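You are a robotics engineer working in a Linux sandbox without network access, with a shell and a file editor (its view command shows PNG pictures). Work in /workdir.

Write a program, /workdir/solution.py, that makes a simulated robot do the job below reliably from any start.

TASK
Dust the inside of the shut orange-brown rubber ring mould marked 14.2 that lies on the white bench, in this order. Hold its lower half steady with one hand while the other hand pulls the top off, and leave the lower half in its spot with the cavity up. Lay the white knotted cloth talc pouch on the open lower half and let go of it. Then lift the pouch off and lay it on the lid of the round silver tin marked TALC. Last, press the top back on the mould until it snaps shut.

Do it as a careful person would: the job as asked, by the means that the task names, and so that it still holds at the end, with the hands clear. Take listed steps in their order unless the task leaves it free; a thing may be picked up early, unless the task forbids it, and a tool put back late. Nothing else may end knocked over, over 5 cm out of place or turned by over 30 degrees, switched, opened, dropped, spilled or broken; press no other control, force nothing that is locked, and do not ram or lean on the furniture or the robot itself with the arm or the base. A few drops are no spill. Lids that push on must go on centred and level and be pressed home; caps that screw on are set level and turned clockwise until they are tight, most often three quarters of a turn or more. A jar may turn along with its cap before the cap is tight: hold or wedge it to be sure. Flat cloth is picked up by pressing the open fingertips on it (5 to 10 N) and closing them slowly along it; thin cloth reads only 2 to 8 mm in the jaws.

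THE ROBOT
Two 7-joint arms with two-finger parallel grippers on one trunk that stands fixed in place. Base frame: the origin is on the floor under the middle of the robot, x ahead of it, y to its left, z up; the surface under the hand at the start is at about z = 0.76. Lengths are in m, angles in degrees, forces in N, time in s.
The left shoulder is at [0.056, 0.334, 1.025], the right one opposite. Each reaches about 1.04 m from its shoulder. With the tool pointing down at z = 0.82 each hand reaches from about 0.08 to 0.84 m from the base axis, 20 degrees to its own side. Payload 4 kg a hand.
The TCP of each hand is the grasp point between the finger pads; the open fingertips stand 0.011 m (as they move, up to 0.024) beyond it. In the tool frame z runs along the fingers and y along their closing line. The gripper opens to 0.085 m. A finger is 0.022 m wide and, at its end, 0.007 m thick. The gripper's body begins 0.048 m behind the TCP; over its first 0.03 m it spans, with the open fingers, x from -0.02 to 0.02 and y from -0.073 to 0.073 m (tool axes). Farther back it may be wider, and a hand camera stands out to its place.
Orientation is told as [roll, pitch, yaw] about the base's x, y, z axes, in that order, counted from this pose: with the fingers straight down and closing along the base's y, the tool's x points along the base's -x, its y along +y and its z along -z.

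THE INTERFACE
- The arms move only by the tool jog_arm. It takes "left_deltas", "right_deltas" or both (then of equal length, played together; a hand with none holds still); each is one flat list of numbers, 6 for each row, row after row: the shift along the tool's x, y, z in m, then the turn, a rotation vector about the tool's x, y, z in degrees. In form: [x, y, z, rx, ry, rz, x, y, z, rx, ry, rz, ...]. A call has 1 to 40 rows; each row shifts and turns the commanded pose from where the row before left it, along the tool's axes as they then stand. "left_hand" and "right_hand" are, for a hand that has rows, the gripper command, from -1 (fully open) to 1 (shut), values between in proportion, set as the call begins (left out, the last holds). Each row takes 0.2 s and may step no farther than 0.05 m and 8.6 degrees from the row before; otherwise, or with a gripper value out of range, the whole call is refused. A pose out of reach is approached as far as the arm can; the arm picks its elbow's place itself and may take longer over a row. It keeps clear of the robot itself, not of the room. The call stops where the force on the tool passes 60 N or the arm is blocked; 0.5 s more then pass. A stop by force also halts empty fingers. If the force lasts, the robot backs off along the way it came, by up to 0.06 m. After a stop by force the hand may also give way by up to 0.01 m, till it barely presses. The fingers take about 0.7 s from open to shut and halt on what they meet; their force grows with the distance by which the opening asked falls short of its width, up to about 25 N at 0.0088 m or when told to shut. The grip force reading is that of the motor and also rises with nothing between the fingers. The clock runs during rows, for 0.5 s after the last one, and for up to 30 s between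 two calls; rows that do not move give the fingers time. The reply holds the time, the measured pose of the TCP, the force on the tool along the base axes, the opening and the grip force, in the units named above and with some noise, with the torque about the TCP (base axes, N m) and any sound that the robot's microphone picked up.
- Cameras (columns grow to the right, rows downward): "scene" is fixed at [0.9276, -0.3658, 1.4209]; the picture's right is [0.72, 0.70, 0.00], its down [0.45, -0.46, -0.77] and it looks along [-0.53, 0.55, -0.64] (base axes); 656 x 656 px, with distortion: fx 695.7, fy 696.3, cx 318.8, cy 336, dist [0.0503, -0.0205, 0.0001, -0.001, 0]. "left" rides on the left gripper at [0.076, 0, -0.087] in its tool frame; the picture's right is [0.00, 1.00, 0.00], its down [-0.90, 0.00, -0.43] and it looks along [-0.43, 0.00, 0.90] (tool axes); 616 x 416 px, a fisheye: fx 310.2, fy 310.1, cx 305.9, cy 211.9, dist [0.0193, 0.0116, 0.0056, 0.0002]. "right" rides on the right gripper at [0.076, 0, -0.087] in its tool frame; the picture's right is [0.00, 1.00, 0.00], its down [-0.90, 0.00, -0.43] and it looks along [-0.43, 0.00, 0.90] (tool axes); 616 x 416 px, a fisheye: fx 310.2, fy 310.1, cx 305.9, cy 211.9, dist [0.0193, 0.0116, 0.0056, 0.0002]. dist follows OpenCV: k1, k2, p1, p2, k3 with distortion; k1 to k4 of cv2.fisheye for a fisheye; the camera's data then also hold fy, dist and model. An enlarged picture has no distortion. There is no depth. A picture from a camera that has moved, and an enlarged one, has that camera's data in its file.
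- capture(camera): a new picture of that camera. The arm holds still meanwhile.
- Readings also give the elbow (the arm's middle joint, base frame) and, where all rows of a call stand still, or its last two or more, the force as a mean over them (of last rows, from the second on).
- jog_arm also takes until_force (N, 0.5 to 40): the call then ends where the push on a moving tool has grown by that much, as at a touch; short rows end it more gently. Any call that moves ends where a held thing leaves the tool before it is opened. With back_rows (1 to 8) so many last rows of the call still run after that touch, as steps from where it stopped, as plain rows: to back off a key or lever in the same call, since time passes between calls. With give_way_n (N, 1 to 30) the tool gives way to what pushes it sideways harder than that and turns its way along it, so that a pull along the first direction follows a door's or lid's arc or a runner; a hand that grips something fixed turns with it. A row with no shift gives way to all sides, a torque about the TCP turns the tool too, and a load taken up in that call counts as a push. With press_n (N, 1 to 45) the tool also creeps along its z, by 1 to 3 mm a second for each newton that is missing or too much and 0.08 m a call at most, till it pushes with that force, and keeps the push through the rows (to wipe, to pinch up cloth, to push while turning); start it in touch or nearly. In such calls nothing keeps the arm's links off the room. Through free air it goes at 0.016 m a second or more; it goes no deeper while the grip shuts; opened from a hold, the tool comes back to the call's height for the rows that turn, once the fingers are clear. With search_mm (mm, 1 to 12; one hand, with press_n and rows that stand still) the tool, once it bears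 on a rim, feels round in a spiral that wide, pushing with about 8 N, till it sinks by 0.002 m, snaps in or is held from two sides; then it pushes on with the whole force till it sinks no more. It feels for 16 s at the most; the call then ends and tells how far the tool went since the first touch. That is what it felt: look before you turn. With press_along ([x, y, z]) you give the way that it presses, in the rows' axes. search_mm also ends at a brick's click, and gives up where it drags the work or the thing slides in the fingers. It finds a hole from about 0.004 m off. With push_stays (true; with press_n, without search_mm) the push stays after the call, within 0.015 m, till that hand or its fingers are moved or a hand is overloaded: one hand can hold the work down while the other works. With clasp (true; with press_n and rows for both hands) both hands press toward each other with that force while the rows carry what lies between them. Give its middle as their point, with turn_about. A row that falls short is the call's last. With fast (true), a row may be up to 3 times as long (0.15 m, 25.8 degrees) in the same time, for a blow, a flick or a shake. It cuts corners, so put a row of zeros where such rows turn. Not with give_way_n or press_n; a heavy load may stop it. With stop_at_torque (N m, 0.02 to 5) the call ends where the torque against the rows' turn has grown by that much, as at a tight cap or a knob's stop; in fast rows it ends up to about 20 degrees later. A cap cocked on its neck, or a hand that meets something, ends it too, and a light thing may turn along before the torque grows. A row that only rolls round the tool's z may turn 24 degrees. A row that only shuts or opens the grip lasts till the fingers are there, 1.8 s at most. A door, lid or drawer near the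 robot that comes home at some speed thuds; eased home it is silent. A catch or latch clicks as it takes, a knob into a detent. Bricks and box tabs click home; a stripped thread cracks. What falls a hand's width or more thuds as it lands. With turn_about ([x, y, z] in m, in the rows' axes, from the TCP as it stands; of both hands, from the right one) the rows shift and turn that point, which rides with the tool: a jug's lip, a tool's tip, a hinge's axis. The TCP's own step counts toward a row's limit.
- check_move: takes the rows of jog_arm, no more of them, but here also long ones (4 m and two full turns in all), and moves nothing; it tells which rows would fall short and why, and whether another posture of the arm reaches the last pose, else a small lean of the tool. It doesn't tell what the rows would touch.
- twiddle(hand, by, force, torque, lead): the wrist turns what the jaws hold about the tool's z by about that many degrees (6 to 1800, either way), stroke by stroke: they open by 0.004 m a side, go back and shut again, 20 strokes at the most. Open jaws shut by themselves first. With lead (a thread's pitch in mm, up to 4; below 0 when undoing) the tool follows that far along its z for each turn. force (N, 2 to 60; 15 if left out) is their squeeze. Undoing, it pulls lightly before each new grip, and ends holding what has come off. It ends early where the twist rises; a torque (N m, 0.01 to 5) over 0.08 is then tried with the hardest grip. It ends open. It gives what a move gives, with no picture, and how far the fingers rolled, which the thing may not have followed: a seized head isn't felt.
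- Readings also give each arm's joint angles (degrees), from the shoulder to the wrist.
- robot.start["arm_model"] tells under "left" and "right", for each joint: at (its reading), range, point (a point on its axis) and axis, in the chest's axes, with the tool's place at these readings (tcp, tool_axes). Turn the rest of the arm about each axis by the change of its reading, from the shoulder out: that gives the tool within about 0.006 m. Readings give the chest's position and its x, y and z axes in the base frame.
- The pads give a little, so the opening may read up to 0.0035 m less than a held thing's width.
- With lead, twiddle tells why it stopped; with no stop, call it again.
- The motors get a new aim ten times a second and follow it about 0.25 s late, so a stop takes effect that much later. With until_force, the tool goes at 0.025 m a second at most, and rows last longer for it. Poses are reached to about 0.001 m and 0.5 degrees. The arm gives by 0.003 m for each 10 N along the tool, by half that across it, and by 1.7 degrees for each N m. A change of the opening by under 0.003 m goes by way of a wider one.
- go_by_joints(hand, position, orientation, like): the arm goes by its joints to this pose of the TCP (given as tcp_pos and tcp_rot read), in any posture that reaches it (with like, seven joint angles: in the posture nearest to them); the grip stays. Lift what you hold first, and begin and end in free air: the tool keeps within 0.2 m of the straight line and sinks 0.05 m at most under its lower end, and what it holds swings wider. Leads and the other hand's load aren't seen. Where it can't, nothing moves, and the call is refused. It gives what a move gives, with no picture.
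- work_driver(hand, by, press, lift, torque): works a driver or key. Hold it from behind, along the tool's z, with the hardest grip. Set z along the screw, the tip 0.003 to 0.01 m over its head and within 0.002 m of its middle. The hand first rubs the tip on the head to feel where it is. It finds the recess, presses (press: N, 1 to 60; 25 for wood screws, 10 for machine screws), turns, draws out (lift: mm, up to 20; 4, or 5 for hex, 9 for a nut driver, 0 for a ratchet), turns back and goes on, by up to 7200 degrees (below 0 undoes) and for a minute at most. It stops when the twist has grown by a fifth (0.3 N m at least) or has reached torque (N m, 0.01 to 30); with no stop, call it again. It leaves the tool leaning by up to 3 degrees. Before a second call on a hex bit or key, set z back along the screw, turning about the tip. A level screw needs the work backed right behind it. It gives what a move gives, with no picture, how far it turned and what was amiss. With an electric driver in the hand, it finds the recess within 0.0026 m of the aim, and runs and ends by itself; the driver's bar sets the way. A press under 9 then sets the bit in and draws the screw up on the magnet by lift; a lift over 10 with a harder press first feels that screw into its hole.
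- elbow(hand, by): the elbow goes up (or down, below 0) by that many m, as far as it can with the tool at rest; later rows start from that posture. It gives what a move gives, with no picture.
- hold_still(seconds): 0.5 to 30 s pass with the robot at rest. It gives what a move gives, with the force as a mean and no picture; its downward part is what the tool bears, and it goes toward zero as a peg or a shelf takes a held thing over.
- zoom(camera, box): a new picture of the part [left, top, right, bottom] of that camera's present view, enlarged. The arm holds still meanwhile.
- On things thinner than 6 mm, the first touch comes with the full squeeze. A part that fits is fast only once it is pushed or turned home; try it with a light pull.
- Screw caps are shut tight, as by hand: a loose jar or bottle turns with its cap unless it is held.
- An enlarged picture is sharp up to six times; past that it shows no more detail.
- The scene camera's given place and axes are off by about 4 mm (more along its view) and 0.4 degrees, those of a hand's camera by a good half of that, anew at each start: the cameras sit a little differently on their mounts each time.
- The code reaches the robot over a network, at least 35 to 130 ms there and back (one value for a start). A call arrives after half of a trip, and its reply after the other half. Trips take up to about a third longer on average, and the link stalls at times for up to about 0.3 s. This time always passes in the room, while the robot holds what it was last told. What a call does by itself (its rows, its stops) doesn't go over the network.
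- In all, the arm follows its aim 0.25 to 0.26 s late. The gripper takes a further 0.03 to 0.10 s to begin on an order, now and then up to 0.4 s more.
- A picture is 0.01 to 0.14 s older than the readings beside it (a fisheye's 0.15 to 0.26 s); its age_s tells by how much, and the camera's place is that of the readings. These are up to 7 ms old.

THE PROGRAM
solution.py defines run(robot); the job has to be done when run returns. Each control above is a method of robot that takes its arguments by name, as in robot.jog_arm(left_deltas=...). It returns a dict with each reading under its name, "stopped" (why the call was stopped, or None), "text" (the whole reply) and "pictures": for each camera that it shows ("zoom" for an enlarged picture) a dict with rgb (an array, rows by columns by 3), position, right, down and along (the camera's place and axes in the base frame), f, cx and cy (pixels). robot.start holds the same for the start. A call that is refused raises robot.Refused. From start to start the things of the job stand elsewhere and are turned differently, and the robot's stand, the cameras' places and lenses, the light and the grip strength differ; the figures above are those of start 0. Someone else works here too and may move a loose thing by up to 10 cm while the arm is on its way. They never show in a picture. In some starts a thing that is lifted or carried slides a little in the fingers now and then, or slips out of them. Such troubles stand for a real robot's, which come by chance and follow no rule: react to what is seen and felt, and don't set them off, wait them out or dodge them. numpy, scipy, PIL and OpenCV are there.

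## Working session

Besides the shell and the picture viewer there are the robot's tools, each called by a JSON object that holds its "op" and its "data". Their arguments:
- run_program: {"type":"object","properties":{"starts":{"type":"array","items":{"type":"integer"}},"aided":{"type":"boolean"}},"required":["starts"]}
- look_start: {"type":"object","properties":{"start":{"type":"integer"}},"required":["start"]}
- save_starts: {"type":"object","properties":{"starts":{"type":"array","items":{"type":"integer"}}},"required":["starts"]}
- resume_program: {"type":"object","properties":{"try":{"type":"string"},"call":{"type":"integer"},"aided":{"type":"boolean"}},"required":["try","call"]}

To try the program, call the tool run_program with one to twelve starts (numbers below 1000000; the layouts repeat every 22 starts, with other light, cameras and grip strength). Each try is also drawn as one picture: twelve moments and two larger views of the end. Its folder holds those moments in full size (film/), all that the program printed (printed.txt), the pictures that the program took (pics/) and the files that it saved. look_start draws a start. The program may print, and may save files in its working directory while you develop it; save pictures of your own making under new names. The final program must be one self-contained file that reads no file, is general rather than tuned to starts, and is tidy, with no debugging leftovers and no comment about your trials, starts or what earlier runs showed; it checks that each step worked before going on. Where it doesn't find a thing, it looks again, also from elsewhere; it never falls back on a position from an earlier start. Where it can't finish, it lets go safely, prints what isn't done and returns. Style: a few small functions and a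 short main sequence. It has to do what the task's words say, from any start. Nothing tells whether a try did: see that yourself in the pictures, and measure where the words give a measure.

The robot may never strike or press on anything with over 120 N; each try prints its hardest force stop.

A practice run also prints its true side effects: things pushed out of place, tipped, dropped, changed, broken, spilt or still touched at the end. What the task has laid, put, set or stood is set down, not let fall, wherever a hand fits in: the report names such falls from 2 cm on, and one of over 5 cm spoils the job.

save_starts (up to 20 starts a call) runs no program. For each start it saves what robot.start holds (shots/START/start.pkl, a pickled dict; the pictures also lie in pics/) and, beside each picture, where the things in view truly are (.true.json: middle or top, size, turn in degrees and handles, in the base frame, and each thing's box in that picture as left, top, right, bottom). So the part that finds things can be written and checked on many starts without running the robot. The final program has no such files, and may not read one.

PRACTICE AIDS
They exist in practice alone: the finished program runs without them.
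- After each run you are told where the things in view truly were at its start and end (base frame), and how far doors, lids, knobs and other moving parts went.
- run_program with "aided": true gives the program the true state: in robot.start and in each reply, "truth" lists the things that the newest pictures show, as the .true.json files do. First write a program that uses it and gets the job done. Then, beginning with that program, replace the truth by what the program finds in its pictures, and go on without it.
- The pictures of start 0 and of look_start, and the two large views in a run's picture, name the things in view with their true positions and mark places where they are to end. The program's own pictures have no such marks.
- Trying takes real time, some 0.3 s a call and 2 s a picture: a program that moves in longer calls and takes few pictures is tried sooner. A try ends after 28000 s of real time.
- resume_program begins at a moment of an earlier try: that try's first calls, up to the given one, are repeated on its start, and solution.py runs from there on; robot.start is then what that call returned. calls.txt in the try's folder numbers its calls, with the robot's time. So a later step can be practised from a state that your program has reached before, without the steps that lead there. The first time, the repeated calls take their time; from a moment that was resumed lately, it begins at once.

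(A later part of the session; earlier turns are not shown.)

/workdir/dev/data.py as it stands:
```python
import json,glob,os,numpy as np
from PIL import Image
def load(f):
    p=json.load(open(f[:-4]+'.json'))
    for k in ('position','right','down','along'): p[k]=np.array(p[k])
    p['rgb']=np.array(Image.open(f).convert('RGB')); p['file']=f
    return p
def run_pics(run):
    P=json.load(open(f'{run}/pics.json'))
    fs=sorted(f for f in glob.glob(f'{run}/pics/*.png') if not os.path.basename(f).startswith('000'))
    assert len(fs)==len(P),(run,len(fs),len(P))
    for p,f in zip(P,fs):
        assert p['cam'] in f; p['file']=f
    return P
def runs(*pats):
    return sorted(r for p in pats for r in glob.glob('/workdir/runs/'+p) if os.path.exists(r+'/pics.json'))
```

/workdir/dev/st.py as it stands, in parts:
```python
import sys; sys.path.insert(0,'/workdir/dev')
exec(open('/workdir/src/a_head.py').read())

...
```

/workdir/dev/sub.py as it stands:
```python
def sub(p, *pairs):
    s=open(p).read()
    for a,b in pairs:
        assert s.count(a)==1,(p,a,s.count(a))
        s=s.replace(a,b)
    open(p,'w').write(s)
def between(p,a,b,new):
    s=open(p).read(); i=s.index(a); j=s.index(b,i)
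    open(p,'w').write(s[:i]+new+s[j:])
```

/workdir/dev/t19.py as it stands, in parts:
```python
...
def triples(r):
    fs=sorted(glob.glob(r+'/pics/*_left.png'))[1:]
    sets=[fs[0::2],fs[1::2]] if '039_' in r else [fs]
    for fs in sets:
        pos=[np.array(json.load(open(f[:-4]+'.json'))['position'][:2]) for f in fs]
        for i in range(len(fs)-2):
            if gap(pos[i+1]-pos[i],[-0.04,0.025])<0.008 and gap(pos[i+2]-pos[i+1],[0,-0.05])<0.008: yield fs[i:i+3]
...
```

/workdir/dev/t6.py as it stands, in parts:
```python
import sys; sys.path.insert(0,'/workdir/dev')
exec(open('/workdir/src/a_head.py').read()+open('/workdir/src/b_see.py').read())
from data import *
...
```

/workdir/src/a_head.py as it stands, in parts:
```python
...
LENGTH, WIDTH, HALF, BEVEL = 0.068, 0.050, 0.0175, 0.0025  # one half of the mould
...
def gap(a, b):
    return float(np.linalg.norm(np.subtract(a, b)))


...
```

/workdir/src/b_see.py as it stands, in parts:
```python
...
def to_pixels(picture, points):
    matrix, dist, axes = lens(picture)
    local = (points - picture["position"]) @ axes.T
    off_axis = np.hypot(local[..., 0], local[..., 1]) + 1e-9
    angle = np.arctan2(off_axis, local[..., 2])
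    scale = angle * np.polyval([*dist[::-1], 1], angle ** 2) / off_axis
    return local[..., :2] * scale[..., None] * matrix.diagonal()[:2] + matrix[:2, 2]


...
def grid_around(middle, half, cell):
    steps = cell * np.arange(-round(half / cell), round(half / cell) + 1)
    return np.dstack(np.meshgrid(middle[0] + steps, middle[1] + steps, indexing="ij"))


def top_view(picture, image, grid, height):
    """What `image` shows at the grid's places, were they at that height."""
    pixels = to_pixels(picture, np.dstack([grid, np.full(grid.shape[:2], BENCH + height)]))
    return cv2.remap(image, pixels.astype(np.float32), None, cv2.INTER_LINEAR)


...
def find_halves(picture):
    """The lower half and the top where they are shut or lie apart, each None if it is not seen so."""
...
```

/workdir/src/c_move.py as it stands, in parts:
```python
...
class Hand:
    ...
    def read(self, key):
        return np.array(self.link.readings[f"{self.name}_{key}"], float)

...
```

{"op": "run_program", "data": {"starts": [2027,2033,2034,2035,2036,2037,2038,2039,2040,2041,2042,2043]}}

```text
start 2027: the program ran to its end; ended at 240 s after 164 calls; force stops 0; side effects: none; picture: runs/054_start2027/film.png
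truly, at the start (base frame, m): ring mould middle [0.52, -0.05, 0.77], turned -90.0 degrees; talc pouch middle [0.511, 0.217, 0.778]; talc tin lid middle [0.745, 0.15, 0.778], turned -90.0 degrees; mould top middle [0.52, -0.05, 0.786], turned -90.0 degrees; power switch middle [0.695, 0.422, 0.964], turned to 90.0 degrees (shut 0.0, open 90.0); bench scale tare button middle [0.734, -0.275, 0.779], slid to -0.0 (shut 0.0, open 0.002); talc tin middle [0.745, 0.15, 0.771], turned -90.0 degrees; wax ring middle [0.741, -0.01, 0.767], turned -104.0 degrees; steel ring tray middle [0.75, -0.02, 0.768], turned -88.0 degrees; wax ring middle [0.746, 0.031, 0.767], turned -82.0 degrees; bench scale middle [0.82, -0.22, 0.769], turned -90.0 degrees; rubber stamp middle [0.74, -0.39, 0.796], turned -84.0 degrees; wax offcut middle [0.881, 0.179, 0.767], turned -80.0 degrees
truly, at the end (base frame, m): ring mould middle [0.521, -0.048, 0.77], turned -88.0 degrees; talc pouch middle [0.746, 0.154, 0.801]; talc tin lid middle [0.745, 0.15, 0.778], turned -90.0 degrees; mould top middle [0.521, -0.048, 0.786], turned -90.0 degrees; wax ring middle [0.741, -0.01, 0.767], turned -104.0 degrees; steel ring tray middle [0.75, -0.02, 0.768], turned -88.0 degrees; wax ring middle [0.746, 0.031, 0.767], turned -82.0 degrees; bench scale tare button middle [0.734, -0.275, 0.779], slid to -0.0 (shut 0.0, open 0.002); talc tin middle [0.745, 0.15, 0.771], turned -90.0 degrees; bench scale middle [0.82, -0.22, 0.769], turned -90.0 degrees; rubber stamp middle [0.74, -0.39, 0.796], turned -84.0 degrees; wax offcut middle [0.852, 0.047, 0.764], turned -50.0 degrees; ring size mandrel middle [0.92, -0.03, 0.837], turned -90.0 degrees; wax offcut middle [0.881, 0.179, 0.767], turned -80.0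 degrees
truly, parts that move: power switch turns from 0 (shut) to 90 (open) degrees: 90 at the start, 90 to 90 on the way, 90 at the end; bench scale tare button slides from 0 (shut) to 2 (open) mm: -0 at the start, -0 to -0 on the way, -0 at the end
Done.

start 2033: the program ran to its end; ended at 244 s after 162 calls; force stops 0; side effects: none; picture: runs/054_start2033/film.png
truly, at the start (base frame, m): ring mould middle [0.57, -0.1, 0.77], turned -90.0 degrees; talc pouch middle [0.667, 0.291, 0.778]; talc tin lid middle [0.795, 0.1, 0.778], turned -90.0 degrees; mould top middle [0.57, -0.1, 0.786], turned -90.0 degrees; power switch middle [0.745, 0.372, 0.964], turned to 90.0 degrees (shut 0.0, open 90.0); emergency stop middle [0.755, 0.363, 1.057], slid to 0.0 (shut 0.0, open 0.007); heat key middle [0.797, 0.41, 0.989], slid to -0.0 (shut 0.0, open 0.002); back key middle [0.836, 0.453, 0.989], slid to -0.0 (shut 0.0, open 0.002); talc tin middle [0.795, 0.1, 0.771], turned -90.0 degrees; stop key middle [0.856, 0.475, 0.989], slid to -0.0 (shut 0.0, open 0.002); temp minus key middle [0.852, 0.479, 0.963], slid to -0.0 (shut 0.0, open 0.002); wax ring middle [0.791, -0.06, 0.767], turned -104.0 degrees
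truly, at the end (base frame, m): ring mould middle [0.57, -0.099, 0.77], turned -90.0 degrees; talc pouch middle [0.798, 0.111, 0.801]; talc tin lid middle [0.795, 0.1, 0.778], turned -90.0 degrees; mould top middle [0.57, -0.099, 0.786], turned -90.0 degrees; wax ring middle [0.791, -0.06, 0.767], turned -104.0 degrees; steel ring tray middle [0.8, -0.07, 0.768], turned -88.0 degrees; wax ring middle [0.796, -0.019, 0.767], turned -82.0 degrees; bench scale tare button middle [0.784, -0.325, 0.779], slid to -0.0 (shut 0.0, open 0.002); emergency stop middle [0.755, 0.363, 1.057], slid to 0.0 (shut 0.0, open 0.007); talc tin middle [0.795, 0.1, 0.771], turned -90.0 degrees; bench scale middle [0.87, -0.27, 0.769], turned -90.0 degrees; rubber stamp middle [0.79, -0.44, 0.796], turned -84.0 degrees; wax offcut middle [0.902, -0.003, 0.764], turned -50.0 degrees; ring size mandrel middle [0.97, -0.08, 0.837], turned -90.0 degrees; wax offcut middle [0.931, 0.129, 0.767], turned -80.0 degrees
truly, parts that move: power switch turns from 0 (shut) to 90 (open) degrees: 90 at the start, 90 to 90 on the way, 90 at the end; emergency stop slides from 0 (shut) to 7 (open) mm: 0 at the start, 0 to 0 on the way, 0 at the end; heat key slides from 0 (shut) to 2 (open) mm: -0 at the start, -0 to -0 on the way, -0 at the end; back key slides from 0 (shut) to 2 (open) mm: -0 at the start, -0 to -0 on the way, -0 at the end; stop key slides from 0 (shut) to 2 (open) mm: -0 at the start, -0 to -0 on the way, -0 at the end; temp minus key slides from 0 (shut) to 2 (open) mm: -0 at the start, -0 to -0 on the way, -0 at the end; bench scale tare button slides from 0 (shut) to 2 (open) mm: -0 at the start, -0 to -0 on the way, -0 at the end; top unit drawer slides from 0 (shut) to 370 (open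) mm: -0 at the start, -0 to -0 on the way, -0 at the end
Done.

start 2034: the program ran to its end; ended at 223 s after 152 calls; force stops 0; side effects: none; picture: runs/054_start2034/film.png
truly, at the start (base frame, m): ring mould middle [0.52, -0.1, 0.77], turned -90.0 degrees; talc pouch middle [0.492, 0.08, 0.778]; talc tin lid middle [0.745, 0.1, 0.778], turned -90.0 degrees; power switch middle [0.695, 0.372, 0.964], turned to 90.0 degrees (shut 0.0, open 90.0); mould top middle [0.52, -0.1, 0.786], turned -90.0 degrees; talc tin middle [0.745, 0.1, 0.771], turned -90.0 degrees; bench scale tare button middle [0.734, -0.325, 0.779], slid to -0.0 (shut 0.0, open 0.002); wax ring middle [0.741, -0.06, 0.767], turned -104.0 degrees; steel ring tray middle [0.75, -0.07, 0.768], turned -88.0 degrees; wax ring middle [0.746, -0.019, 0.767], turned -82.0 degrees; bench scale middle [0.82, -0.27, 0.769], turned -90.0 degrees; rubber stamp middle [0.74, -0.44, 0.796], turned -84.0 degrees; wax offcut middle [0.881, 0.129, 0.767], turned -80.0 degrees
truly, at the end (base frame, m): ring mould middle [0.522, -0.1, 0.77], turned -90.0 degrees; talc pouch middle [0.747, 0.101, 0.801]; talc tin lid middle [0.745, 0.1, 0.778], turned -90.0 degrees; mould top middle [0.522, -0.1, 0.786], turned -90.0 degrees; wax ring middle [0.741, -0.06, 0.767], turned -104.0 degrees; steel ring tray middle [0.75, -0.07, 0.768], turned -88.0 degrees; wax ring middle [0.746, -0.019, 0.767], turned -82.0 degrees; bench scale tare button middle [0.734, -0.325, 0.779], slid to -0.0 (shut 0.0, open 0.002); talc tin middle [0.745, 0.1, 0.771], turned -90.0 degrees; bench scale middle [0.82, -0.27, 0.769], turned -90.0 degrees; rubber stamp middle [0.74, -0.44, 0.796], turned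 -84.0 degrees; wax offcut middle [0.852, -0.003, 0.764], turned -50.0 degrees; ring size mandrel middle [0.92, -0.08, 0.837], turned -90.0 degrees; wax offcut middle [0.881, 0.129, 0.767], turned -80.0 degrees
truly, parts that move: power switch turns from 0 (shut) to 90 (open) degrees: 90 at the start, 90 to 90 on the way, 90 at the end; bench scale tare button slides from 0 (shut) to 2 (open) mm: -0 at the start, -0 to -0 on the way, -0 at the end
Done.

start 2035: the program ran to its end; ended at 221 s after 151 calls; force stops 0; side effects: none; picture: runs/054_start2035/film.png
truly, at the start (base frame, m): ring mould middle [0.57, -0.1, 0.77], turned -90.0 degrees; talc pouch middle [0.633, 0.088, 0.778]; talc tin lid middle [0.795, 0.1, 0.778], turned -90.0 degrees; power switch middle [0.745, 0.372, 0.964], turned to 90.0 degrees (shut 0.0, open 90.0); emergency stop middle [0.755, 0.363, 1.057], slid to 0.0 (shut 0.0, open 0.007); mould top middle [0.57, -0.1, 0.786], turned -90.0 degrees; heat key middle [0.797, 0.409, 0.989], slid to -0.0 (shut 0.0, open 0.002); zero key middle [0.793, 0.413, 0.963], slid to -0.0 (shut 0.0, open 0.002); talc tin middle [0.795, 0.1, 0.771], turned -90.0 degrees; fan key middle [0.817, 0.431, 0.989], slid to -0.0 (shut 0.0, open 0.002); time minus key middle [0.812, 0.435, 0.963], slid to -0.0 (shut 0.0, open 0.002); back key middle [0.836, 0.453, 0.989], slid to -0.0 (shut 0.0, open 0.002); time plus key middle [0.832, 0.457, 0.963], slid to -0.0 (shut 0.0, open 0.002); third program key middle [0.828, 0.461, 0.936], slid to -0.0 (shut 0.0, open 0.002); wax ring middle [0.796, -0.019, 0.767], turned -82.0 degrees; wax ring middle [0.791, -0.06, 0.767], turned -104.0 degrees
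truly, at the end (base frame, m): ring mould middle [0.569, -0.098, 0.77], turned -90.0 degrees; talc pouch middle [0.799, 0.102, 0.801]; talc tin lid middle [0.795, 0.1, 0.778], turned -90.0 degrees; mould top middle [0.569, -0.098, 0.786], turned -90.0 degrees; wax ring middle [0.791, -0.06, 0.767], turned -104.0 degrees; steel ring tray middle [0.8, -0.07, 0.768], turned -88.0 degrees; wax ring middle [0.796, -0.019, 0.767], turned -82.0 degrees; bench scale tare button middle [0.784, -0.325, 0.779], slid to -0.0 (shut 0.0, open 0.002); talc tin middle [0.795, 0.1, 0.771], turned -90.0 degrees; bench scale middle [0.87, -0.27, 0.769], turned -90.0 degrees; rubber stamp middle [0.79, -0.44, 0.796], turned -84.0 degrees; wax offcut middle [0.902, -0.003, 0.764], turned -50.0 degrees; ring size mandrel middle [0.97, -0.08, 0.837], turned -90.0 degrees
truly, parts that move: power switch turns from 0 (shut) to 90 (open) degrees: 90 at the start, 90 to 90 on the way, 90 at the end; emergency stop slides from 0 (shut) to 7 (open) mm: 0 at the start, 0 to 0 on the way, 0 at the end; heat key slides from 0 (shut) to 2 (open) mm: -0 at the start, -0 to -0 on the way, -0 at the end; zero key slides from 0 (shut) to 2 (open) mm: -0 at the start, -0 to -0 on the way, -0 at the end; fan key slides from 0 (shut) to 2 (open) mm: -0 at the start, -0 to -0 on the way, -0 at the end; time minus key slides from 0 (shut) to 2 (open) mm: -0 at the start, -0 to -0 on the way, -0 at the end; back key slides from 0 (shut) to 2 (open) mm: -0 at the start, -0 to -0 on the way, -0 at the end; time plus key slides from 0 (shut) to 2 (open) mm: -0 at the start, -0 to -0 on the way, -0 at the end
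Done.

start 2036: the program ran to its end; ended at 225 s after 148 calls; force stops 0; side effects: none; picture: runs/054_start2036/film.png
truly, at the start (base frame, m): ring mould middle [0.52, -0.15, 0.77], turned -90.0 degrees; talc pouch middle [0.47, 0.16, 0.778]; talc tin lid middle [0.745, 0.05, 0.778], turned -90.0 degrees; mould top middle [0.52, -0.15, 0.786], turned -90.0 degrees; emergency stop middle [0.705, 0.313, 1.057], slid to 0.0 (shut 0.0, open 0.007); power switch middle [0.695, 0.322, 0.964], turned to 90.0 degrees (shut 0.0, open 90.0); bench scale tare button middle [0.734, -0.375, 0.779], slid to -0.0 (shut 0.0, open 0.002); wax ring middle [0.741, -0.11, 0.767], turned -104.0 degrees; steel ring tray middle [0.75, -0.12, 0.768], turned -88.0 degrees; heat key middle [0.747, 0.359, 0.989], slid to -0.0 (shut 0.0, open 0.002); zero key middle [0.743, 0.363, 0.963], slid to -0.0 (shut 0.0, open 0.002); bench scale middle [0.82, -0.32, 0.769], turned -90.0 degrees; fan key middle [0.767, 0.381, 0.989], slid to -0.0 (shut 0.0, open 0.002); rubber stamp middle [0.74, -0.49, 0.796], turned -84.0 degrees; time minus key middle [0.762, 0.385, 0.963], slid to -0.0 (shut 0.0, open 0.002); talc tin middle [0.745, 0.05, 0.771], turned -90.0 degrees
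truly, at the end (base frame, m): ring mould middle [0.521, -0.149, 0.77], turned -89.0 degrees; talc pouch middle [0.741, 0.045, 0.801]; talc tin lid middle [0.745, 0.05, 0.778], turned -90.0 degrees; mould top middle [0.521, -0.149, 0.786], turned -89.0 degrees; wax ring middle [0.741, -0.11, 0.767], turned -104.0 degrees; power switch middle [0.695, 0.322, 0.964], turned to 90.0 degrees (shut 0.0, open 90.0); steel ring tray middle [0.75, -0.12, 0.768], turned -88.0 degrees; wax ring middle [0.746, -0.069, 0.767], turned -82.0 degrees; bench scale tare button middle [0.734, -0.375, 0.779], slid to -0.0 (shut 0.0, open 0.002); emergency stop middle [0.705, 0.313, 1.057], slid to 0.0 (shut 0.0, open 0.007); talc tin middle [0.745, 0.05, 0.771], turned -90.0 degrees; zero key middle [0.743, 0.363, 0.963], slid to -0.0 (shut 0.0, open 0.002); heat key middle [0.747, 0.359, 0.989], slid to -0.0 (shut 0.0, open 0.002); bench scale middle [0.82, -0.32, 0.769], turned -90.0 degrees; time minus key middle [0.762, 0.385, 0.963], slid to -0.0 (shut 0.0, open 0.002); fan key middle [0.767, 0.381, 0.989], slid to -0.0 (shut 0.0, open 0.002)
truly, parts that move: emergency stop slides from 0 (shut) to 7 (open) mm: 0 at the start, 0 to 0 on the way, 0 at the end; power switch turns from 0 (shut) to 90 (open) degrees: 90 at the start, 90 to 90 on the way, 90 at the end; bench scale tare button slides from 0 (shut) to 2 (open) mm: -0 at the start, -0 to -0 on the way, -0 at the end; heat key slides from 0 (shut) to 2 (open) mm: -0 at the start, -0 to -0 on the way, -0 at the end; zero key slides from 0 (shut) to 2 (open) mm: -0 at the start, -0 to -0 on the way, -0 at the end; fan key slides from 0 (shut) to 2 (open) mm: -0 at the start, -0 to -0 on the way, -0 at the end; time minus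 key slides from 0 (shut) to 2 (open) mm: -0 at the start, -0 to -0 on the way, -0 at the end; third program key slides from 0 (shut) to 2 (open) mm: -0 at the start, -0 to -0 on the way, -0 at the end
Done.

start 2037: the program ran to its end; ended at 216 s after 145 calls; force stops 0; side effects: none; picture: runs/054_start2037/film.png
truly, at the start (base frame, m): ring mould middle [0.52, -0.1, 0.77], turned -90.0 degrees; talc pouch middle [0.504, 0.161, 0.778]; talc tin lid middle [0.745, 0.1, 0.778], turned -90.0 degrees; power switch middle [0.695, 0.372, 0.964], turned to 90.0 degrees (shut 0.0, open 90.0); mould top middle [0.52, -0.1, 0.786], turned -90.0 degrees; back key middle [0.786, 0.453, 0.989], slid to -0.0 (shut 0.0, open 0.002); stop key middle [0.806, 0.475, 0.989], slid to -0.0 (shut 0.0, open 0.002); temp minus key middle [0.802, 0.479, 0.963], slid to -0.0 (shut 0.0, open 0.002); wax ring middle [0.741, -0.06, 0.767], turned -104.0 degrees; wax ring middle [0.746, -0.019, 0.767], turned -82.0 degrees; talc tin middle [0.745, 0.1, 0.771], turned -90.0 degrees; steel ring tray middle [0.75, -0.07, 0.768], turned -88.0 degrees; start key middle [0.826, 0.497, 0.989], slid to -0.0 (shut 0.0, open 0.002); temp plus key middle [0.822, 0.501, 0.963], slid to -0.0 (shut 0.0, open 0.002); first program key middle [0.817, 0.505, 0.936], slid to -0.0 (shut 0.0, open 0.002); bench scale tare button middle [0.734, -0.325, 0.779], slid to -0.0 (shut 0.0, open 0.002)
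truly, at the end (base frame, m): ring mould middle [0.52, -0.099, 0.77], turned -89.0 degrees; talc pouch middle [0.749, 0.106, 0.801]; talc tin lid middle [0.745, 0.1, 0.778], turned -90.0 degrees; mould top middle [0.52, -0.099, 0.786], turned -89.0 degrees; wax ring middle [0.741, -0.06, 0.767], turned -104.0 degrees; steel ring tray middle [0.75, -0.07, 0.768], turned -88.0 degrees; wax ring middle [0.746, -0.019, 0.767], turned -82.0 degrees; bench scale tare button middle [0.734, -0.325, 0.779], slid to -0.0 (shut 0.0, open 0.002); talc tin middle [0.745, 0.1, 0.771], turned -90.0 degrees; bench scale middle [0.82, -0.27, 0.769], turned -90.0 degrees; rubber stamp middle [0.74, -0.44, 0.796], turned -84.0 degrees; wax offcut middle [0.852, -0.003, 0.764], turned -50.0 degrees; ring size mandrel middle [0.92, -0.08, 0.837], turned -90.0 degrees
truly, parts that move: power switch turns from 0 (shut) to 90 (open) degrees: 90 at the start, 90 to 90 on the way, 90 at the end; back key slides from 0 (shut) to 2 (open) mm: -0 at the start, -0 to -0 on the way, -0 at the end; stop key slides from 0 (shut) to 2 (open) mm: -0 at the start, -0 to -0 on the way, -0 at the end; temp minus key slides from 0 (shut) to 2 (open) mm: -0 at the start, -0 to -0 on the way, -0 at the end; start key slides from 0 (shut) to 2 (open) mm: -0 at the start, -0 to -0 on the way, -0 at the end; temp plus key slides from 0 (shut) to 2 (open) mm: -0 at the start, -0 to -0 on the way, -0 at the end; first program key slides from 0 (shut) to 2 (open) mm: -0 at the start, -0 to -0 on the way, -0 at the end; bench scale tare button slides from 0 (shut) to 2 (open) mm: -0 at the start, -0 to -0 on the way, -0 at the end
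Done.

start 2038: the program ran to its end; ended at 253 s after 173 calls; force stops 0; side effects: none; picture: runs/054_start2038/film.png
truly, at the start (base frame, m): ring mould middle [0.57, -0.15, 0.77], turned -90.0 degrees; talc pouch middle [0.623, 0.269, 0.778]; talc tin lid middle [0.795, 0.05, 0.778], turned -90.0 degrees; power switch middle [0.745, 0.322, 0.964], turned to 90.0 degrees (shut 0.0, open 90.0); emergency stop middle [0.755, 0.313, 1.057], slid to 0.0 (shut 0.0, open 0.007); heat key middle [0.797, 0.359, 0.989], slid to -0.0 (shut 0.0, open 0.002); zero key middle [0.793, 0.363, 0.963], slid to -0.0 (shut 0.0, open 0.002); mould top middle [0.57, -0.15, 0.786], turned -90.0 degrees; talc tin middle [0.795, 0.05, 0.771], turned -90.0 degrees
truly, at the end (base frame, m): ring mould middle [0.569, -0.149, 0.77], turned -90.0 degrees; talc pouch middle [0.799, 0.058, 0.801]; talc tin lid middle [0.795, 0.05, 0.778], turned -90.0 degrees; mould top middle [0.569, -0.149, 0.786], turned -90.0 degrees; wax ring middle [0.791, -0.11, 0.767], turned -104.0 degrees; steel ring tray middle [0.8, -0.12, 0.768], turned -88.0 degrees; wax ring middle [0.796, -0.069, 0.767], turned -82.0 degrees; bench scale tare button middle [0.784, -0.375, 0.779], slid to -0.0 (shut 0.0, open 0.002); talc tin middle [0.795, 0.05, 0.771], turned -90.0 degrees; bench scale middle [0.87, -0.32, 0.769], turned -90.0 degrees; rubber stamp middle [0.79, -0.49, 0.796], turned -84.0 degrees; wax offcut middle [0.902, -0.053, 0.764], turned -50.0 degrees; ring size mandrel middle [0.97, -0.13, 0.837], turned -90.0 degrees; wax offcut middle [0.931, 0.079, 0.767], turned -80.0 degrees
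truly, parts that move: power switch turns from 0 (shut) to 90 (open) degrees: 90 at the start, 90 to 90 on the way, 90 at the end; emergency stop slides from 0 (shut) to 7 (open) mm: 0 at the start, 0 to 0 on the way, 0 at the end; heat key slides from 0 (shut) to 2 (open) mm: -0 at the start, -0 to -0 on the way, -0 at the end; zero key slides from 0 (shut) to 2 (open) mm: -0 at the start, -0 to -0 on the way, -0 at the end; bench scale tare button slides from 0 (shut) to 2 (open) mm: -0 at the start, -0 to -0 on the way, -0 at the end; top unit drawer slides from 0 (shut) to 370 (open) mm: -0 at the start, -0 to -0 on the way, -0 at the end; second unit drawer slides from 0 (shut) to 370 (open) mm: 0 at the start, 0 to 0 on the way, 0 at the end; third program key slides from 0 (shut) to 2 (open) mm: -0 at the start, -0 to -0 on the way, -0 at the end
open_mould: what the left hand held slipped out
Done.

start 2039: the program ran to its end; ended at 223 s after 154 calls; force stops 0; side effects: none; picture: runs/054_start2039/film.png
truly, at the start (base frame, m): ring mould middle [0.47, -0.05, 0.77], turned -90.0 degrees; talc pouch middle [0.534, 0.034, 0.778]; talc tin lid middle [0.695, 0.15, 0.778], turned -90.0 degrees; power switch middle [0.645, 0.422, 0.964], turned to 90.0 degrees (shut 0.0, open 90.0); mould top middle [0.47, -0.05, 0.786], turned -90.0 degrees; bench scale tare button middle [0.684, -0.275, 0.779], slid to -0.0 (shut 0.0, open 0.002); talc tin middle [0.695, 0.15, 0.771], turned -90.0 degrees; rubber stamp middle [0.69, -0.39, 0.796], turned -84.0 degrees; bench scale middle [0.77, -0.22, 0.769], turned -90.0 degrees; wax ring middle [0.691, -0.01, 0.767], turned -104.0 degrees; wax ring middle [0.696, 0.031, 0.767], turned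 -82.0 degrees; steel ring tray middle [0.7, -0.02, 0.768], turned -88.0 degrees; scrap wax tub middle [0.85, 0.16, 0.787], turned -95.0 degrees
truly, at the end (base frame, m): ring mould middle [0.47, -0.048, 0.77], turned -90.0 degrees; talc pouch middle [0.701, 0.161, 0.801]; talc tin lid middle [0.695, 0.15, 0.778], turned -90.0 degrees; mould top middle [0.47, -0.048, 0.786], turned -90.0 degrees; wax ring middle [0.691, -0.01, 0.767], turned -104.0 degrees; steel ring tray middle [0.7, -0.02, 0.768], turned -88.0 degrees; wax ring middle [0.696, 0.031, 0.767], turned -82.0 degrees; bench scale tare button middle [0.684, -0.275, 0.779], slid to -0.0 (shut 0.0, open 0.002); talc tin middle [0.695, 0.15, 0.771], turned -90.0 degrees; bench scale middle [0.77, -0.22, 0.769], turned -90.0 degrees; rubber stamp middle [0.69, -0.39, 0.796], turned -84.0 degrees; wax offcut middle [0.802, 0.047, 0.764], turned -50.0 degrees; ring size mandrel middle [0.87, -0.03, 0.837], turned -90.0 degrees
truly, parts that move: power switch turns from 0 (shut) to 90 (open) degrees: 90 at the start, 90 to 90 on the way, 90 at the end; bench scale tare button slides from 0 (shut) to 2 (open) mm: -0 at the start, -0 to -0 on the way, -0 at the end
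Done.

start 2040: the program ran to its end; ended at 234 s after 155 calls; force stops 0; side effects: none; picture: runs/054_start2040/film.png
truly, at the start (base frame, m): ring mould middle [0.57, -0.1, 0.77], turned -90.0 degrees; talc pouch middle [0.622, 0.218, 0.778]; talc tin lid middle [0.795, 0.1, 0.778], turned -90.0 degrees; mould top middle [0.57, -0.1, 0.786], turned -90.0 degrees; emergency stop middle [0.755, 0.363, 1.057], slid to 0.0 (shut 0.0, open 0.007); heat key middle [0.797, 0.41, 0.989], slid to -0.0 (shut 0.0, open 0.002); zero key middle [0.793, 0.413, 0.963], slid to -0.0 (shut 0.0, open 0.002); bench scale tare button middle [0.784, -0.325, 0.779], slid to -0.0 (shut 0.0, open 0.002); wax ring middle [0.791, -0.06, 0.767], turned -104.0 degrees; fan key middle [0.817, 0.432, 0.989], slid to -0.0 (shut 0.0, open 0.002); time minus key middle [0.812, 0.435, 0.963], slid to -0.0 (shut 0.0, open 0.002); steel ring tray middle [0.8, -0.07, 0.768], turned -88.0 degrees; talc tin middle [0.795, 0.1, 0.771], turned -90.0 degrees; wax ring middle [0.796, -0.019, 0.767], turned -82.0 degrees; back key middle [0.836, 0.453, 0.989], slid to -0.0 (shut 0.0, open 0.002); time plus key middle [0.832, 0.457, 0.963], slid to -0.0 (shut 0.0, open 0.002)
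truly, at the end (base frame, m): ring mould middle [0.57, -0.099, 0.77], turned -89.0 degrees; talc pouch middle [0.795, 0.099, 0.801]; talc tin lid middle [0.795, 0.1, 0.778], turned -90.0 degrees; mould top middle [0.57, -0.099, 0.786], turned -89.0 degrees; wax ring middle [0.791, -0.06, 0.767], turned -104.0 degrees; steel ring tray middle [0.8, -0.07, 0.768], turned -88.0 degrees; wax ring middle [0.796, -0.019, 0.767], turned -82.0 degrees; bench scale tare button middle [0.784, -0.325, 0.779], slid to -0.0 (shut 0.0, open 0.002); talc tin middle [0.795, 0.1, 0.771], turned -90.0 degrees; bench scale middle [0.87, -0.27, 0.769], turned -90.0 degrees; rubber stamp middle [0.79, -0.44, 0.796], turned -84.0 degrees; wax offcut middle [0.902, -0.003, 0.764], turned -50.0 degrees; ring size mandrel middle [0.97, -0.08, 0.837], turned -90.0 degrees; wax offcut middle [0.931, 0.129, 0.767], turned -80.0 degrees
truly, parts that move: emergency stop slides from 0 (shut) to 7 (open) mm: 0 at the start, 0 to 0 on the way, 0 at the end; heat key slides from 0 (shut) to 2 (open) mm: -0 at the start, -0 to -0 on the way, -0 at the end; zero key slides from 0 (shut) to 2 (open) mm: -0 at the start, -0 to -0 on the way, -0 at the end; bench scale tare button slides from 0 (shut) to 2 (open) mm: -0 at the start, -0 to -0 on the way, -0 at the end; fan key slides from 0 (shut) to 2 (open) mm: -0 at the start, -0 to -0 on the way, -0 at the end; time minus key slides from 0 (shut) to 2 (open) mm: -0 at the start, -0 to -0 on the way, -0 at the end; back key slides from 0 (shut) to 2 (open) mm: -0 at the start, -0 to -0 on the way, -0 at the end; time plus key slides from 0 (shut) to 2 (open) mm: -0 at the start, -0 to -0 on the way, -0 at the end
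Done.

start 2041: the program ran to its end; ended at 281 s after 189 calls; force stops 0; side effects: none; picture: runs/054_start2041/film.png
truly, at the start (base frame, m): ring mould middle [0.52, -0.05, 0.77], turned -90.0 degrees; talc pouch middle [0.6, 0.118, 0.778]; talc tin lid middle [0.745, 0.15, 0.778], turned -90.0 degrees; mould top middle [0.52, -0.05, 0.786], turned -90.0 degrees; emergency stop middle [0.705, 0.413, 1.057], slid to 0.0 (shut 0.0, open 0.007); power switch middle [0.695, 0.422, 0.964], turned to 90.0 degrees (shut 0.0, open 90.0); bench scale tare button middle [0.734, -0.275, 0.779], slid to -0.0 (shut 0.0, open 0.002); heat key middle [0.747, 0.46, 0.989], slid to -0.0 (shut 0.0, open 0.002); wax ring middle [0.741, -0.01, 0.767], turned -104.0 degrees; rubber stamp middle [0.74, -0.39, 0.796], turned -84.0 degrees; talc tin middle [0.745, 0.15, 0.771], turned -90.0 degrees; steel ring tray middle [0.75, -0.02, 0.768], turned -88.0 degrees; bench scale middle [0.82, -0.22, 0.769], turned -90.0 degrees; wax ring middle [0.746, 0.031, 0.767], turned -82.0 degrees
truly, at the end (base frame, m): ring mould middle [0.517, -0.048, 0.77], turned -89.0 degrees; talc pouch middle [0.74, 0.147, 0.801]; talc tin lid middle [0.745, 0.15, 0.778], turned -90.0 degrees; mould top middle [0.517, -0.048, 0.786], turned -89.0 degrees; wax ring middle [0.741, -0.01, 0.767], turned -104.0 degrees; steel ring tray middle [0.75, -0.02, 0.768], turned -88.0 degrees; wax ring middle [0.746, 0.031, 0.767], turned -82.0 degrees; bench scale tare button middle [0.734, -0.275, 0.779], slid to -0.0 (shut 0.0, open 0.002); talc tin middle [0.745, 0.15, 0.771], turned -90.0 degrees; bench scale middle [0.82, -0.22, 0.769], turned -90.0 degrees; rubber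 stamp middle [0.74, -0.39, 0.796], turned -84.0 degrees; wax offcut middle [0.852, 0.047, 0.764], turned -50.0 degrees; ring size mandrel middle [0.92, -0.03, 0.837], turned -90.0 degrees
truly, parts that move: emergency stop slides from 0 (shut) to 7 (open) mm: 0 at the start, 0 to 0 on the way, 0 at the end; power switch turns from 0 (shut) to 90 (open) degrees: 90 at the start, 90 to 90 on the way, 90 at the end; bench scale tare button slides from 0 (shut) to 2 (open) mm: -0 at the start, -0 to -0 on the way, -0 at the end; heat key slides from 0 (shut) to 2 (open) mm: -0 at the start, -0 to -0 on the way, -0 at the end
open_mould: what the left hand held slipped out
Done.

start 2042: the program ran to its end; ended at 229 s after 152 calls; force stops 0; side effects: none; picture: runs/054_start2042/film.png
truly, at the start (base frame, m): ring mould middle [0.57, -0.1, 0.77], turned -90.0 degrees; talc pouch middle [0.571, 0.2, 0.778]; talc tin lid middle [0.795, 0.1, 0.778], turned -90.0 degrees; power switch middle [0.745, 0.372, 0.964], turned to 90.0 degrees (shut 0.0, open 90.0); mould top middle [0.57, -0.1, 0.786], turned -90.0 degrees; emergency stop middle [0.755, 0.363, 1.057], slid to 0.0 (shut 0.0, open 0.007); wax ring middle [0.791, -0.06, 0.767], turned -104.0 degrees; steel ring tray middle [0.8, -0.07, 0.768], turned -88.0 degrees; wax ring middle [0.796, -0.019, 0.767], turned -82.0 degrees; bench scale tare button middle [0.784, -0.325, 0.779], slid to -0.0 (shut 0.0, open 0.002); talc tin middle [0.795, 0.1, 0.771], turned -90.0 degrees; bench scale middle [0.87, -0.27, 0.769], turned -90.0 degrees; rubber stamp middle [0.79, -0.44, 0.796], turned -84.0 degrees
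truly, at the end (base frame, m): ring mould middle [0.571, -0.099, 0.77], turned -90.0 degrees; talc pouch middle [0.799, 0.103, 0.801]; talc tin lid middle [0.795, 0.1, 0.778], turned -90.0 degrees; mould top middle [0.571, -0.099, 0.786], turned -90.0 degrees; wax ring middle [0.791, -0.06, 0.767], turned -104.0 degrees; steel ring tray middle [0.8, -0.07, 0.768], turned -88.0 degrees; wax ring middle [0.796, -0.019, 0.767], turned -82.0 degrees; bench scale tare button middle [0.784, -0.325, 0.779], slid to -0.0 (shut 0.0, open 0.002); emergency stop middle [0.755, 0.363, 1.057], slid to 0.0 (shut 0.0, open 0.007); talc tin middle [0.795, 0.1, 0.771], turned -90.0 degrees; bench scale middle [0.87, -0.27, 0.769], turned -90.0 degrees; rubber stamp middle [0.79, -0.44, 0.796], turned -84.0 degrees; wax offcut middle [0.902, -0.003, 0.764], turned -50.0 degrees; ring size mandrel middle [0.97, -0.08, 0.837], turned -90.0 degrees; wax offcut middle [0.931, 0.129, 0.767], turned -80.0 degrees
truly, parts that move: power switch turns from 0 (shut) to 90 (open) degrees: 90 at the start, 90 to 90 on the way, 90 at the end; emergency stop slides from 0 (shut) to 7 (open) mm: 0 at the start, 0 to 0 on the way, 0 at the end; bench scale tare button slides from 0 (shut) to 2 (open) mm: -0 at the start, -0 to -0 on the way, -0 at the end
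Done.

start 2043: the program ran to its end; ended at 228 s after 156 calls; force stops 0; side effects: none; picture: runs/054_start2043/film.png
truly, at the start (base frame, m): ring mould middle [0.52, -0.15, 0.77], turned -90.0 degrees; talc pouch middle [0.461, -0.005, 0.778]; talc tin lid middle [0.745, 0.05, 0.778], turned -90.0 degrees; mould top middle [0.52, -0.15, 0.786], turned -90.0 degrees; heat key middle [0.747, 0.359, 0.989], slid to -0.0 (shut 0.0, open 0.002); zero key middle [0.743, 0.363, 0.963], slid to -0.0 (shut 0.0, open 0.002); fan key middle [0.767, 0.381, 0.989], slid to -0.0 (shut 0.0, open 0.002); time minus key middle [0.762, 0.385, 0.963], slid to -0.0 (shut 0.0, open 0.002); back key middle [0.786, 0.403, 0.989], slid to -0.0 (shut 0.0, open 0.002); talc tin middle [0.745, 0.05, 0.771], turned -90.0 degrees; time plus key middle [0.782, 0.407, 0.963], slid to -0.0 (shut 0.0, open 0.002); third program key middle [0.778, 0.411, 0.936], slid to -0.0 (shut 0.0, open 0.002); wax ring middle [0.741, -0.11, 0.767], turned -104.0 degrees; bench scale tare button middle [0.734, -0.375, 0.779], slid to -0.0 (shut 0.0, open 0.002); steel ring tray middle [0.75, -0.12, 0.768], turned -88.0 degrees; wax ring middle [0.746, -0.069, 0.767], turned -82.0 degrees
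truly, at the end (base frame, m): ring mould middle [0.521, -0.15, 0.77], turned -89.0 degrees; talc pouch middle [0.743, 0.05, 0.801]; talc tin lid middle [0.745, 0.05, 0.778], turned -90.0 degrees; mould top middle [0.521, -0.15, 0.786], turned -89.0 degrees; wax ring middle [0.741, -0.11, 0.767], turned -104.0 degrees; steel ring tray middle [0.75, -0.12, 0.768], turned -88.0 degrees; wax ring middle [0.746, -0.069, 0.767], turned -82.0 degrees; bench scale tare button middle [0.734, -0.375, 0.779], slid to -0.0 (shut 0.0, open 0.002); talc tin middle [0.745, 0.05, 0.771], turned -90.0 degrees; bench scale middle [0.82, -0.32, 0.769], turned -90.0 degrees; rubber stamp middle [0.74, -0.49, 0.796], turned -84.0 degrees; wax offcut middle [0.852, -0.053, 0.764], turned -50.0 degrees; ring size mandrel middle [0.92, -0.13, 0.837], turned -90.0 degrees
truly, parts that move: heat key slides from 0 (shut) to 2 (open) mm: -0 at the start, -0 to -0 on the way, -0 at the end; zero key slides from 0 (shut) to 2 (open) mm: -0 at the start, -0 to -0 on the way, -0 at the end; fan key slides from 0 (shut) to 2 (open) mm: -0 at the start, -0 to -0 on the way, -0 at the end; time minus key slides from 0 (shut) to 2 (open) mm: -0 at the start, -0 to -0 on the way, -0 at the end; back key slides from 0 (shut) to 2 (open) mm: -0 at the start, -0 to -0 on the way, -0 at the end; time plus key slides from 0 (shut) to 2 (open) mm: -0 at the start, -0 to -0 on the way, -0 at the end; third program key slides from 0 (shut) to 2 (open) mm: -0 at the start, -0 to -0 on the way, -0 at the end; bench scale tare button slides from 0 (shut) to 2 (open) mm: -0 at the start, -0 to -0 on the way, -0 at the end
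Done.
```

View /workdir/runs/054_start2041/film.png

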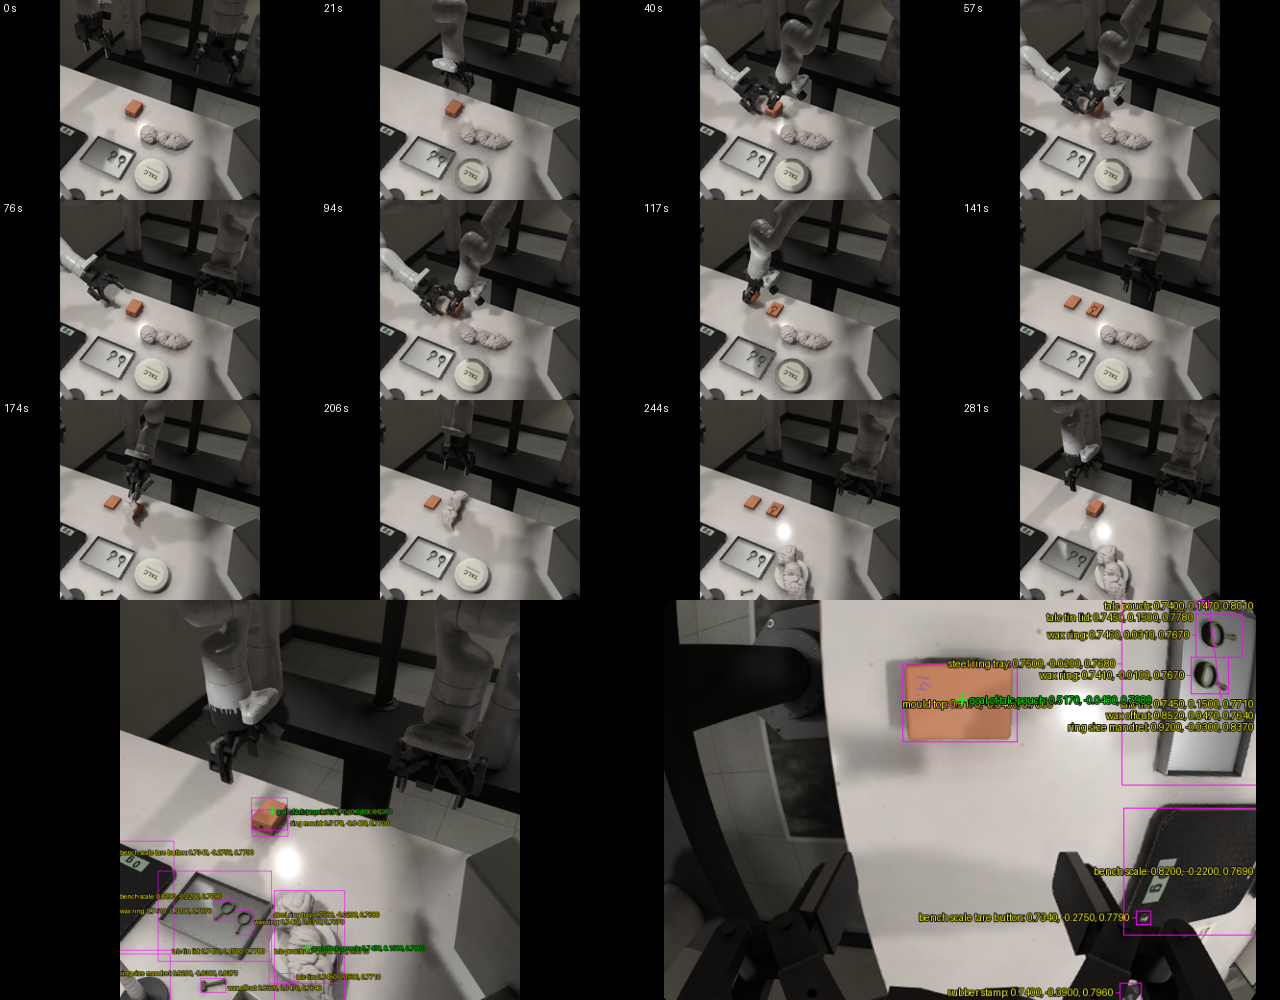

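```bash
cd /workdir && cat > dev/steps.py <<'E'
# montage per run: both hands on the mould, open halves, pouch on lower half, pouch on tin, end
import sys,glob,json,numpy as np,cv2
exec(open('/workdir/src/a_head.py').read()+open('/workdir/src/b_see.py').read())
sys.path.insert(0,'/workdir/dev')
from data import load
rows=[]
for r in sorted(glob.glob('/workdir/runs/'+sys.argv[1])):
    R=sorted(glob.glob(r+'/pics/*_right.png'))[1:]; L=sorted(glob.glob(r+'/pics/*_left.png'))[1:]
    meta=lambda f: json.load(open(f[:-4]+'.json'))
    num=lambda f:int(f.split('/')[-1][:3])
    end=load(R[-1]); M=find_halves(end)[0]; M=M.xy if M else end['position'][:2]-[0,0.02]
    hold=[f for f in R if meta(f)['along'][2]>-0.9 and meta(f)['position'][2]<0.9 and num(f)<num(L[0])][-1]
    opened=[f for f in R if num(f)<num(L[0])][-1]
    onlow=[f for f in L if gap(meta(f)['position'][:2],M+[-0.04,0])<0.03][-1]
    def tv(f,c,h,half=0.11):
        p=load(f); return np.rot90(top_view(p,p['rgb'],grid_around(c,half,half/75),h),2)[:150,:150]
    ims=[cv2.resize(load(hold)['rgb'][60:,130:486],(150,150),interpolation=cv2.INTER_AREA),tv(opened,M+[0,-0.05],HALF),tv(onlow,M,0.03),tv(L[-3],M+[0.225,0.2],0.03),tv(R[-1],M,0.035,0.07)]
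    row=np.ascontiguousarray(np.hstack(ims)); cv2.putText(row,r.split('start')[-1],(3,14),0,0.5,(255,255,0),1); rows.append(row)
if len(rows)%2: rows.append(rows[0]*0)
n=len(rows)//2
cv2.imwrite('/workdir/view/steps.png',np.hstack([np.vstack(rows[:n]),np.zeros((150*n,10,3),np.uint8),np.vstack(rows[n:])])[...,::-1])
E
python3 dev/steps.py '054*'
```

```text
Traceback (most recent call last):
  File "/workdir/dev/steps.py", line 14, in <module>
    onlow=[f for f in L if gap(meta(f)['position'][:2],M+[-0.04,0])<0.03][-1]
          ~~~~~~~~~~~~~~~~~~~~~~~~~~~~~~~~~~~~~~~~~~~~~~~~~~~~~~~~~~~~~~~^^^^
IndexError: list index out of range
```

```bash
cd /workdir && python3 - <<'E'
exec(open('dev/sub.py').read())
sub('dev/steps.py',("M+[-0.04,0])<0.03][-1]","M+[-0.04+0.005*(30-np.interp(M[0],[0.45,0.6],[15,30])),0])<0.022][-1]"))
E
python3 dev/steps.py '054*'
```

```text
(no output)
```

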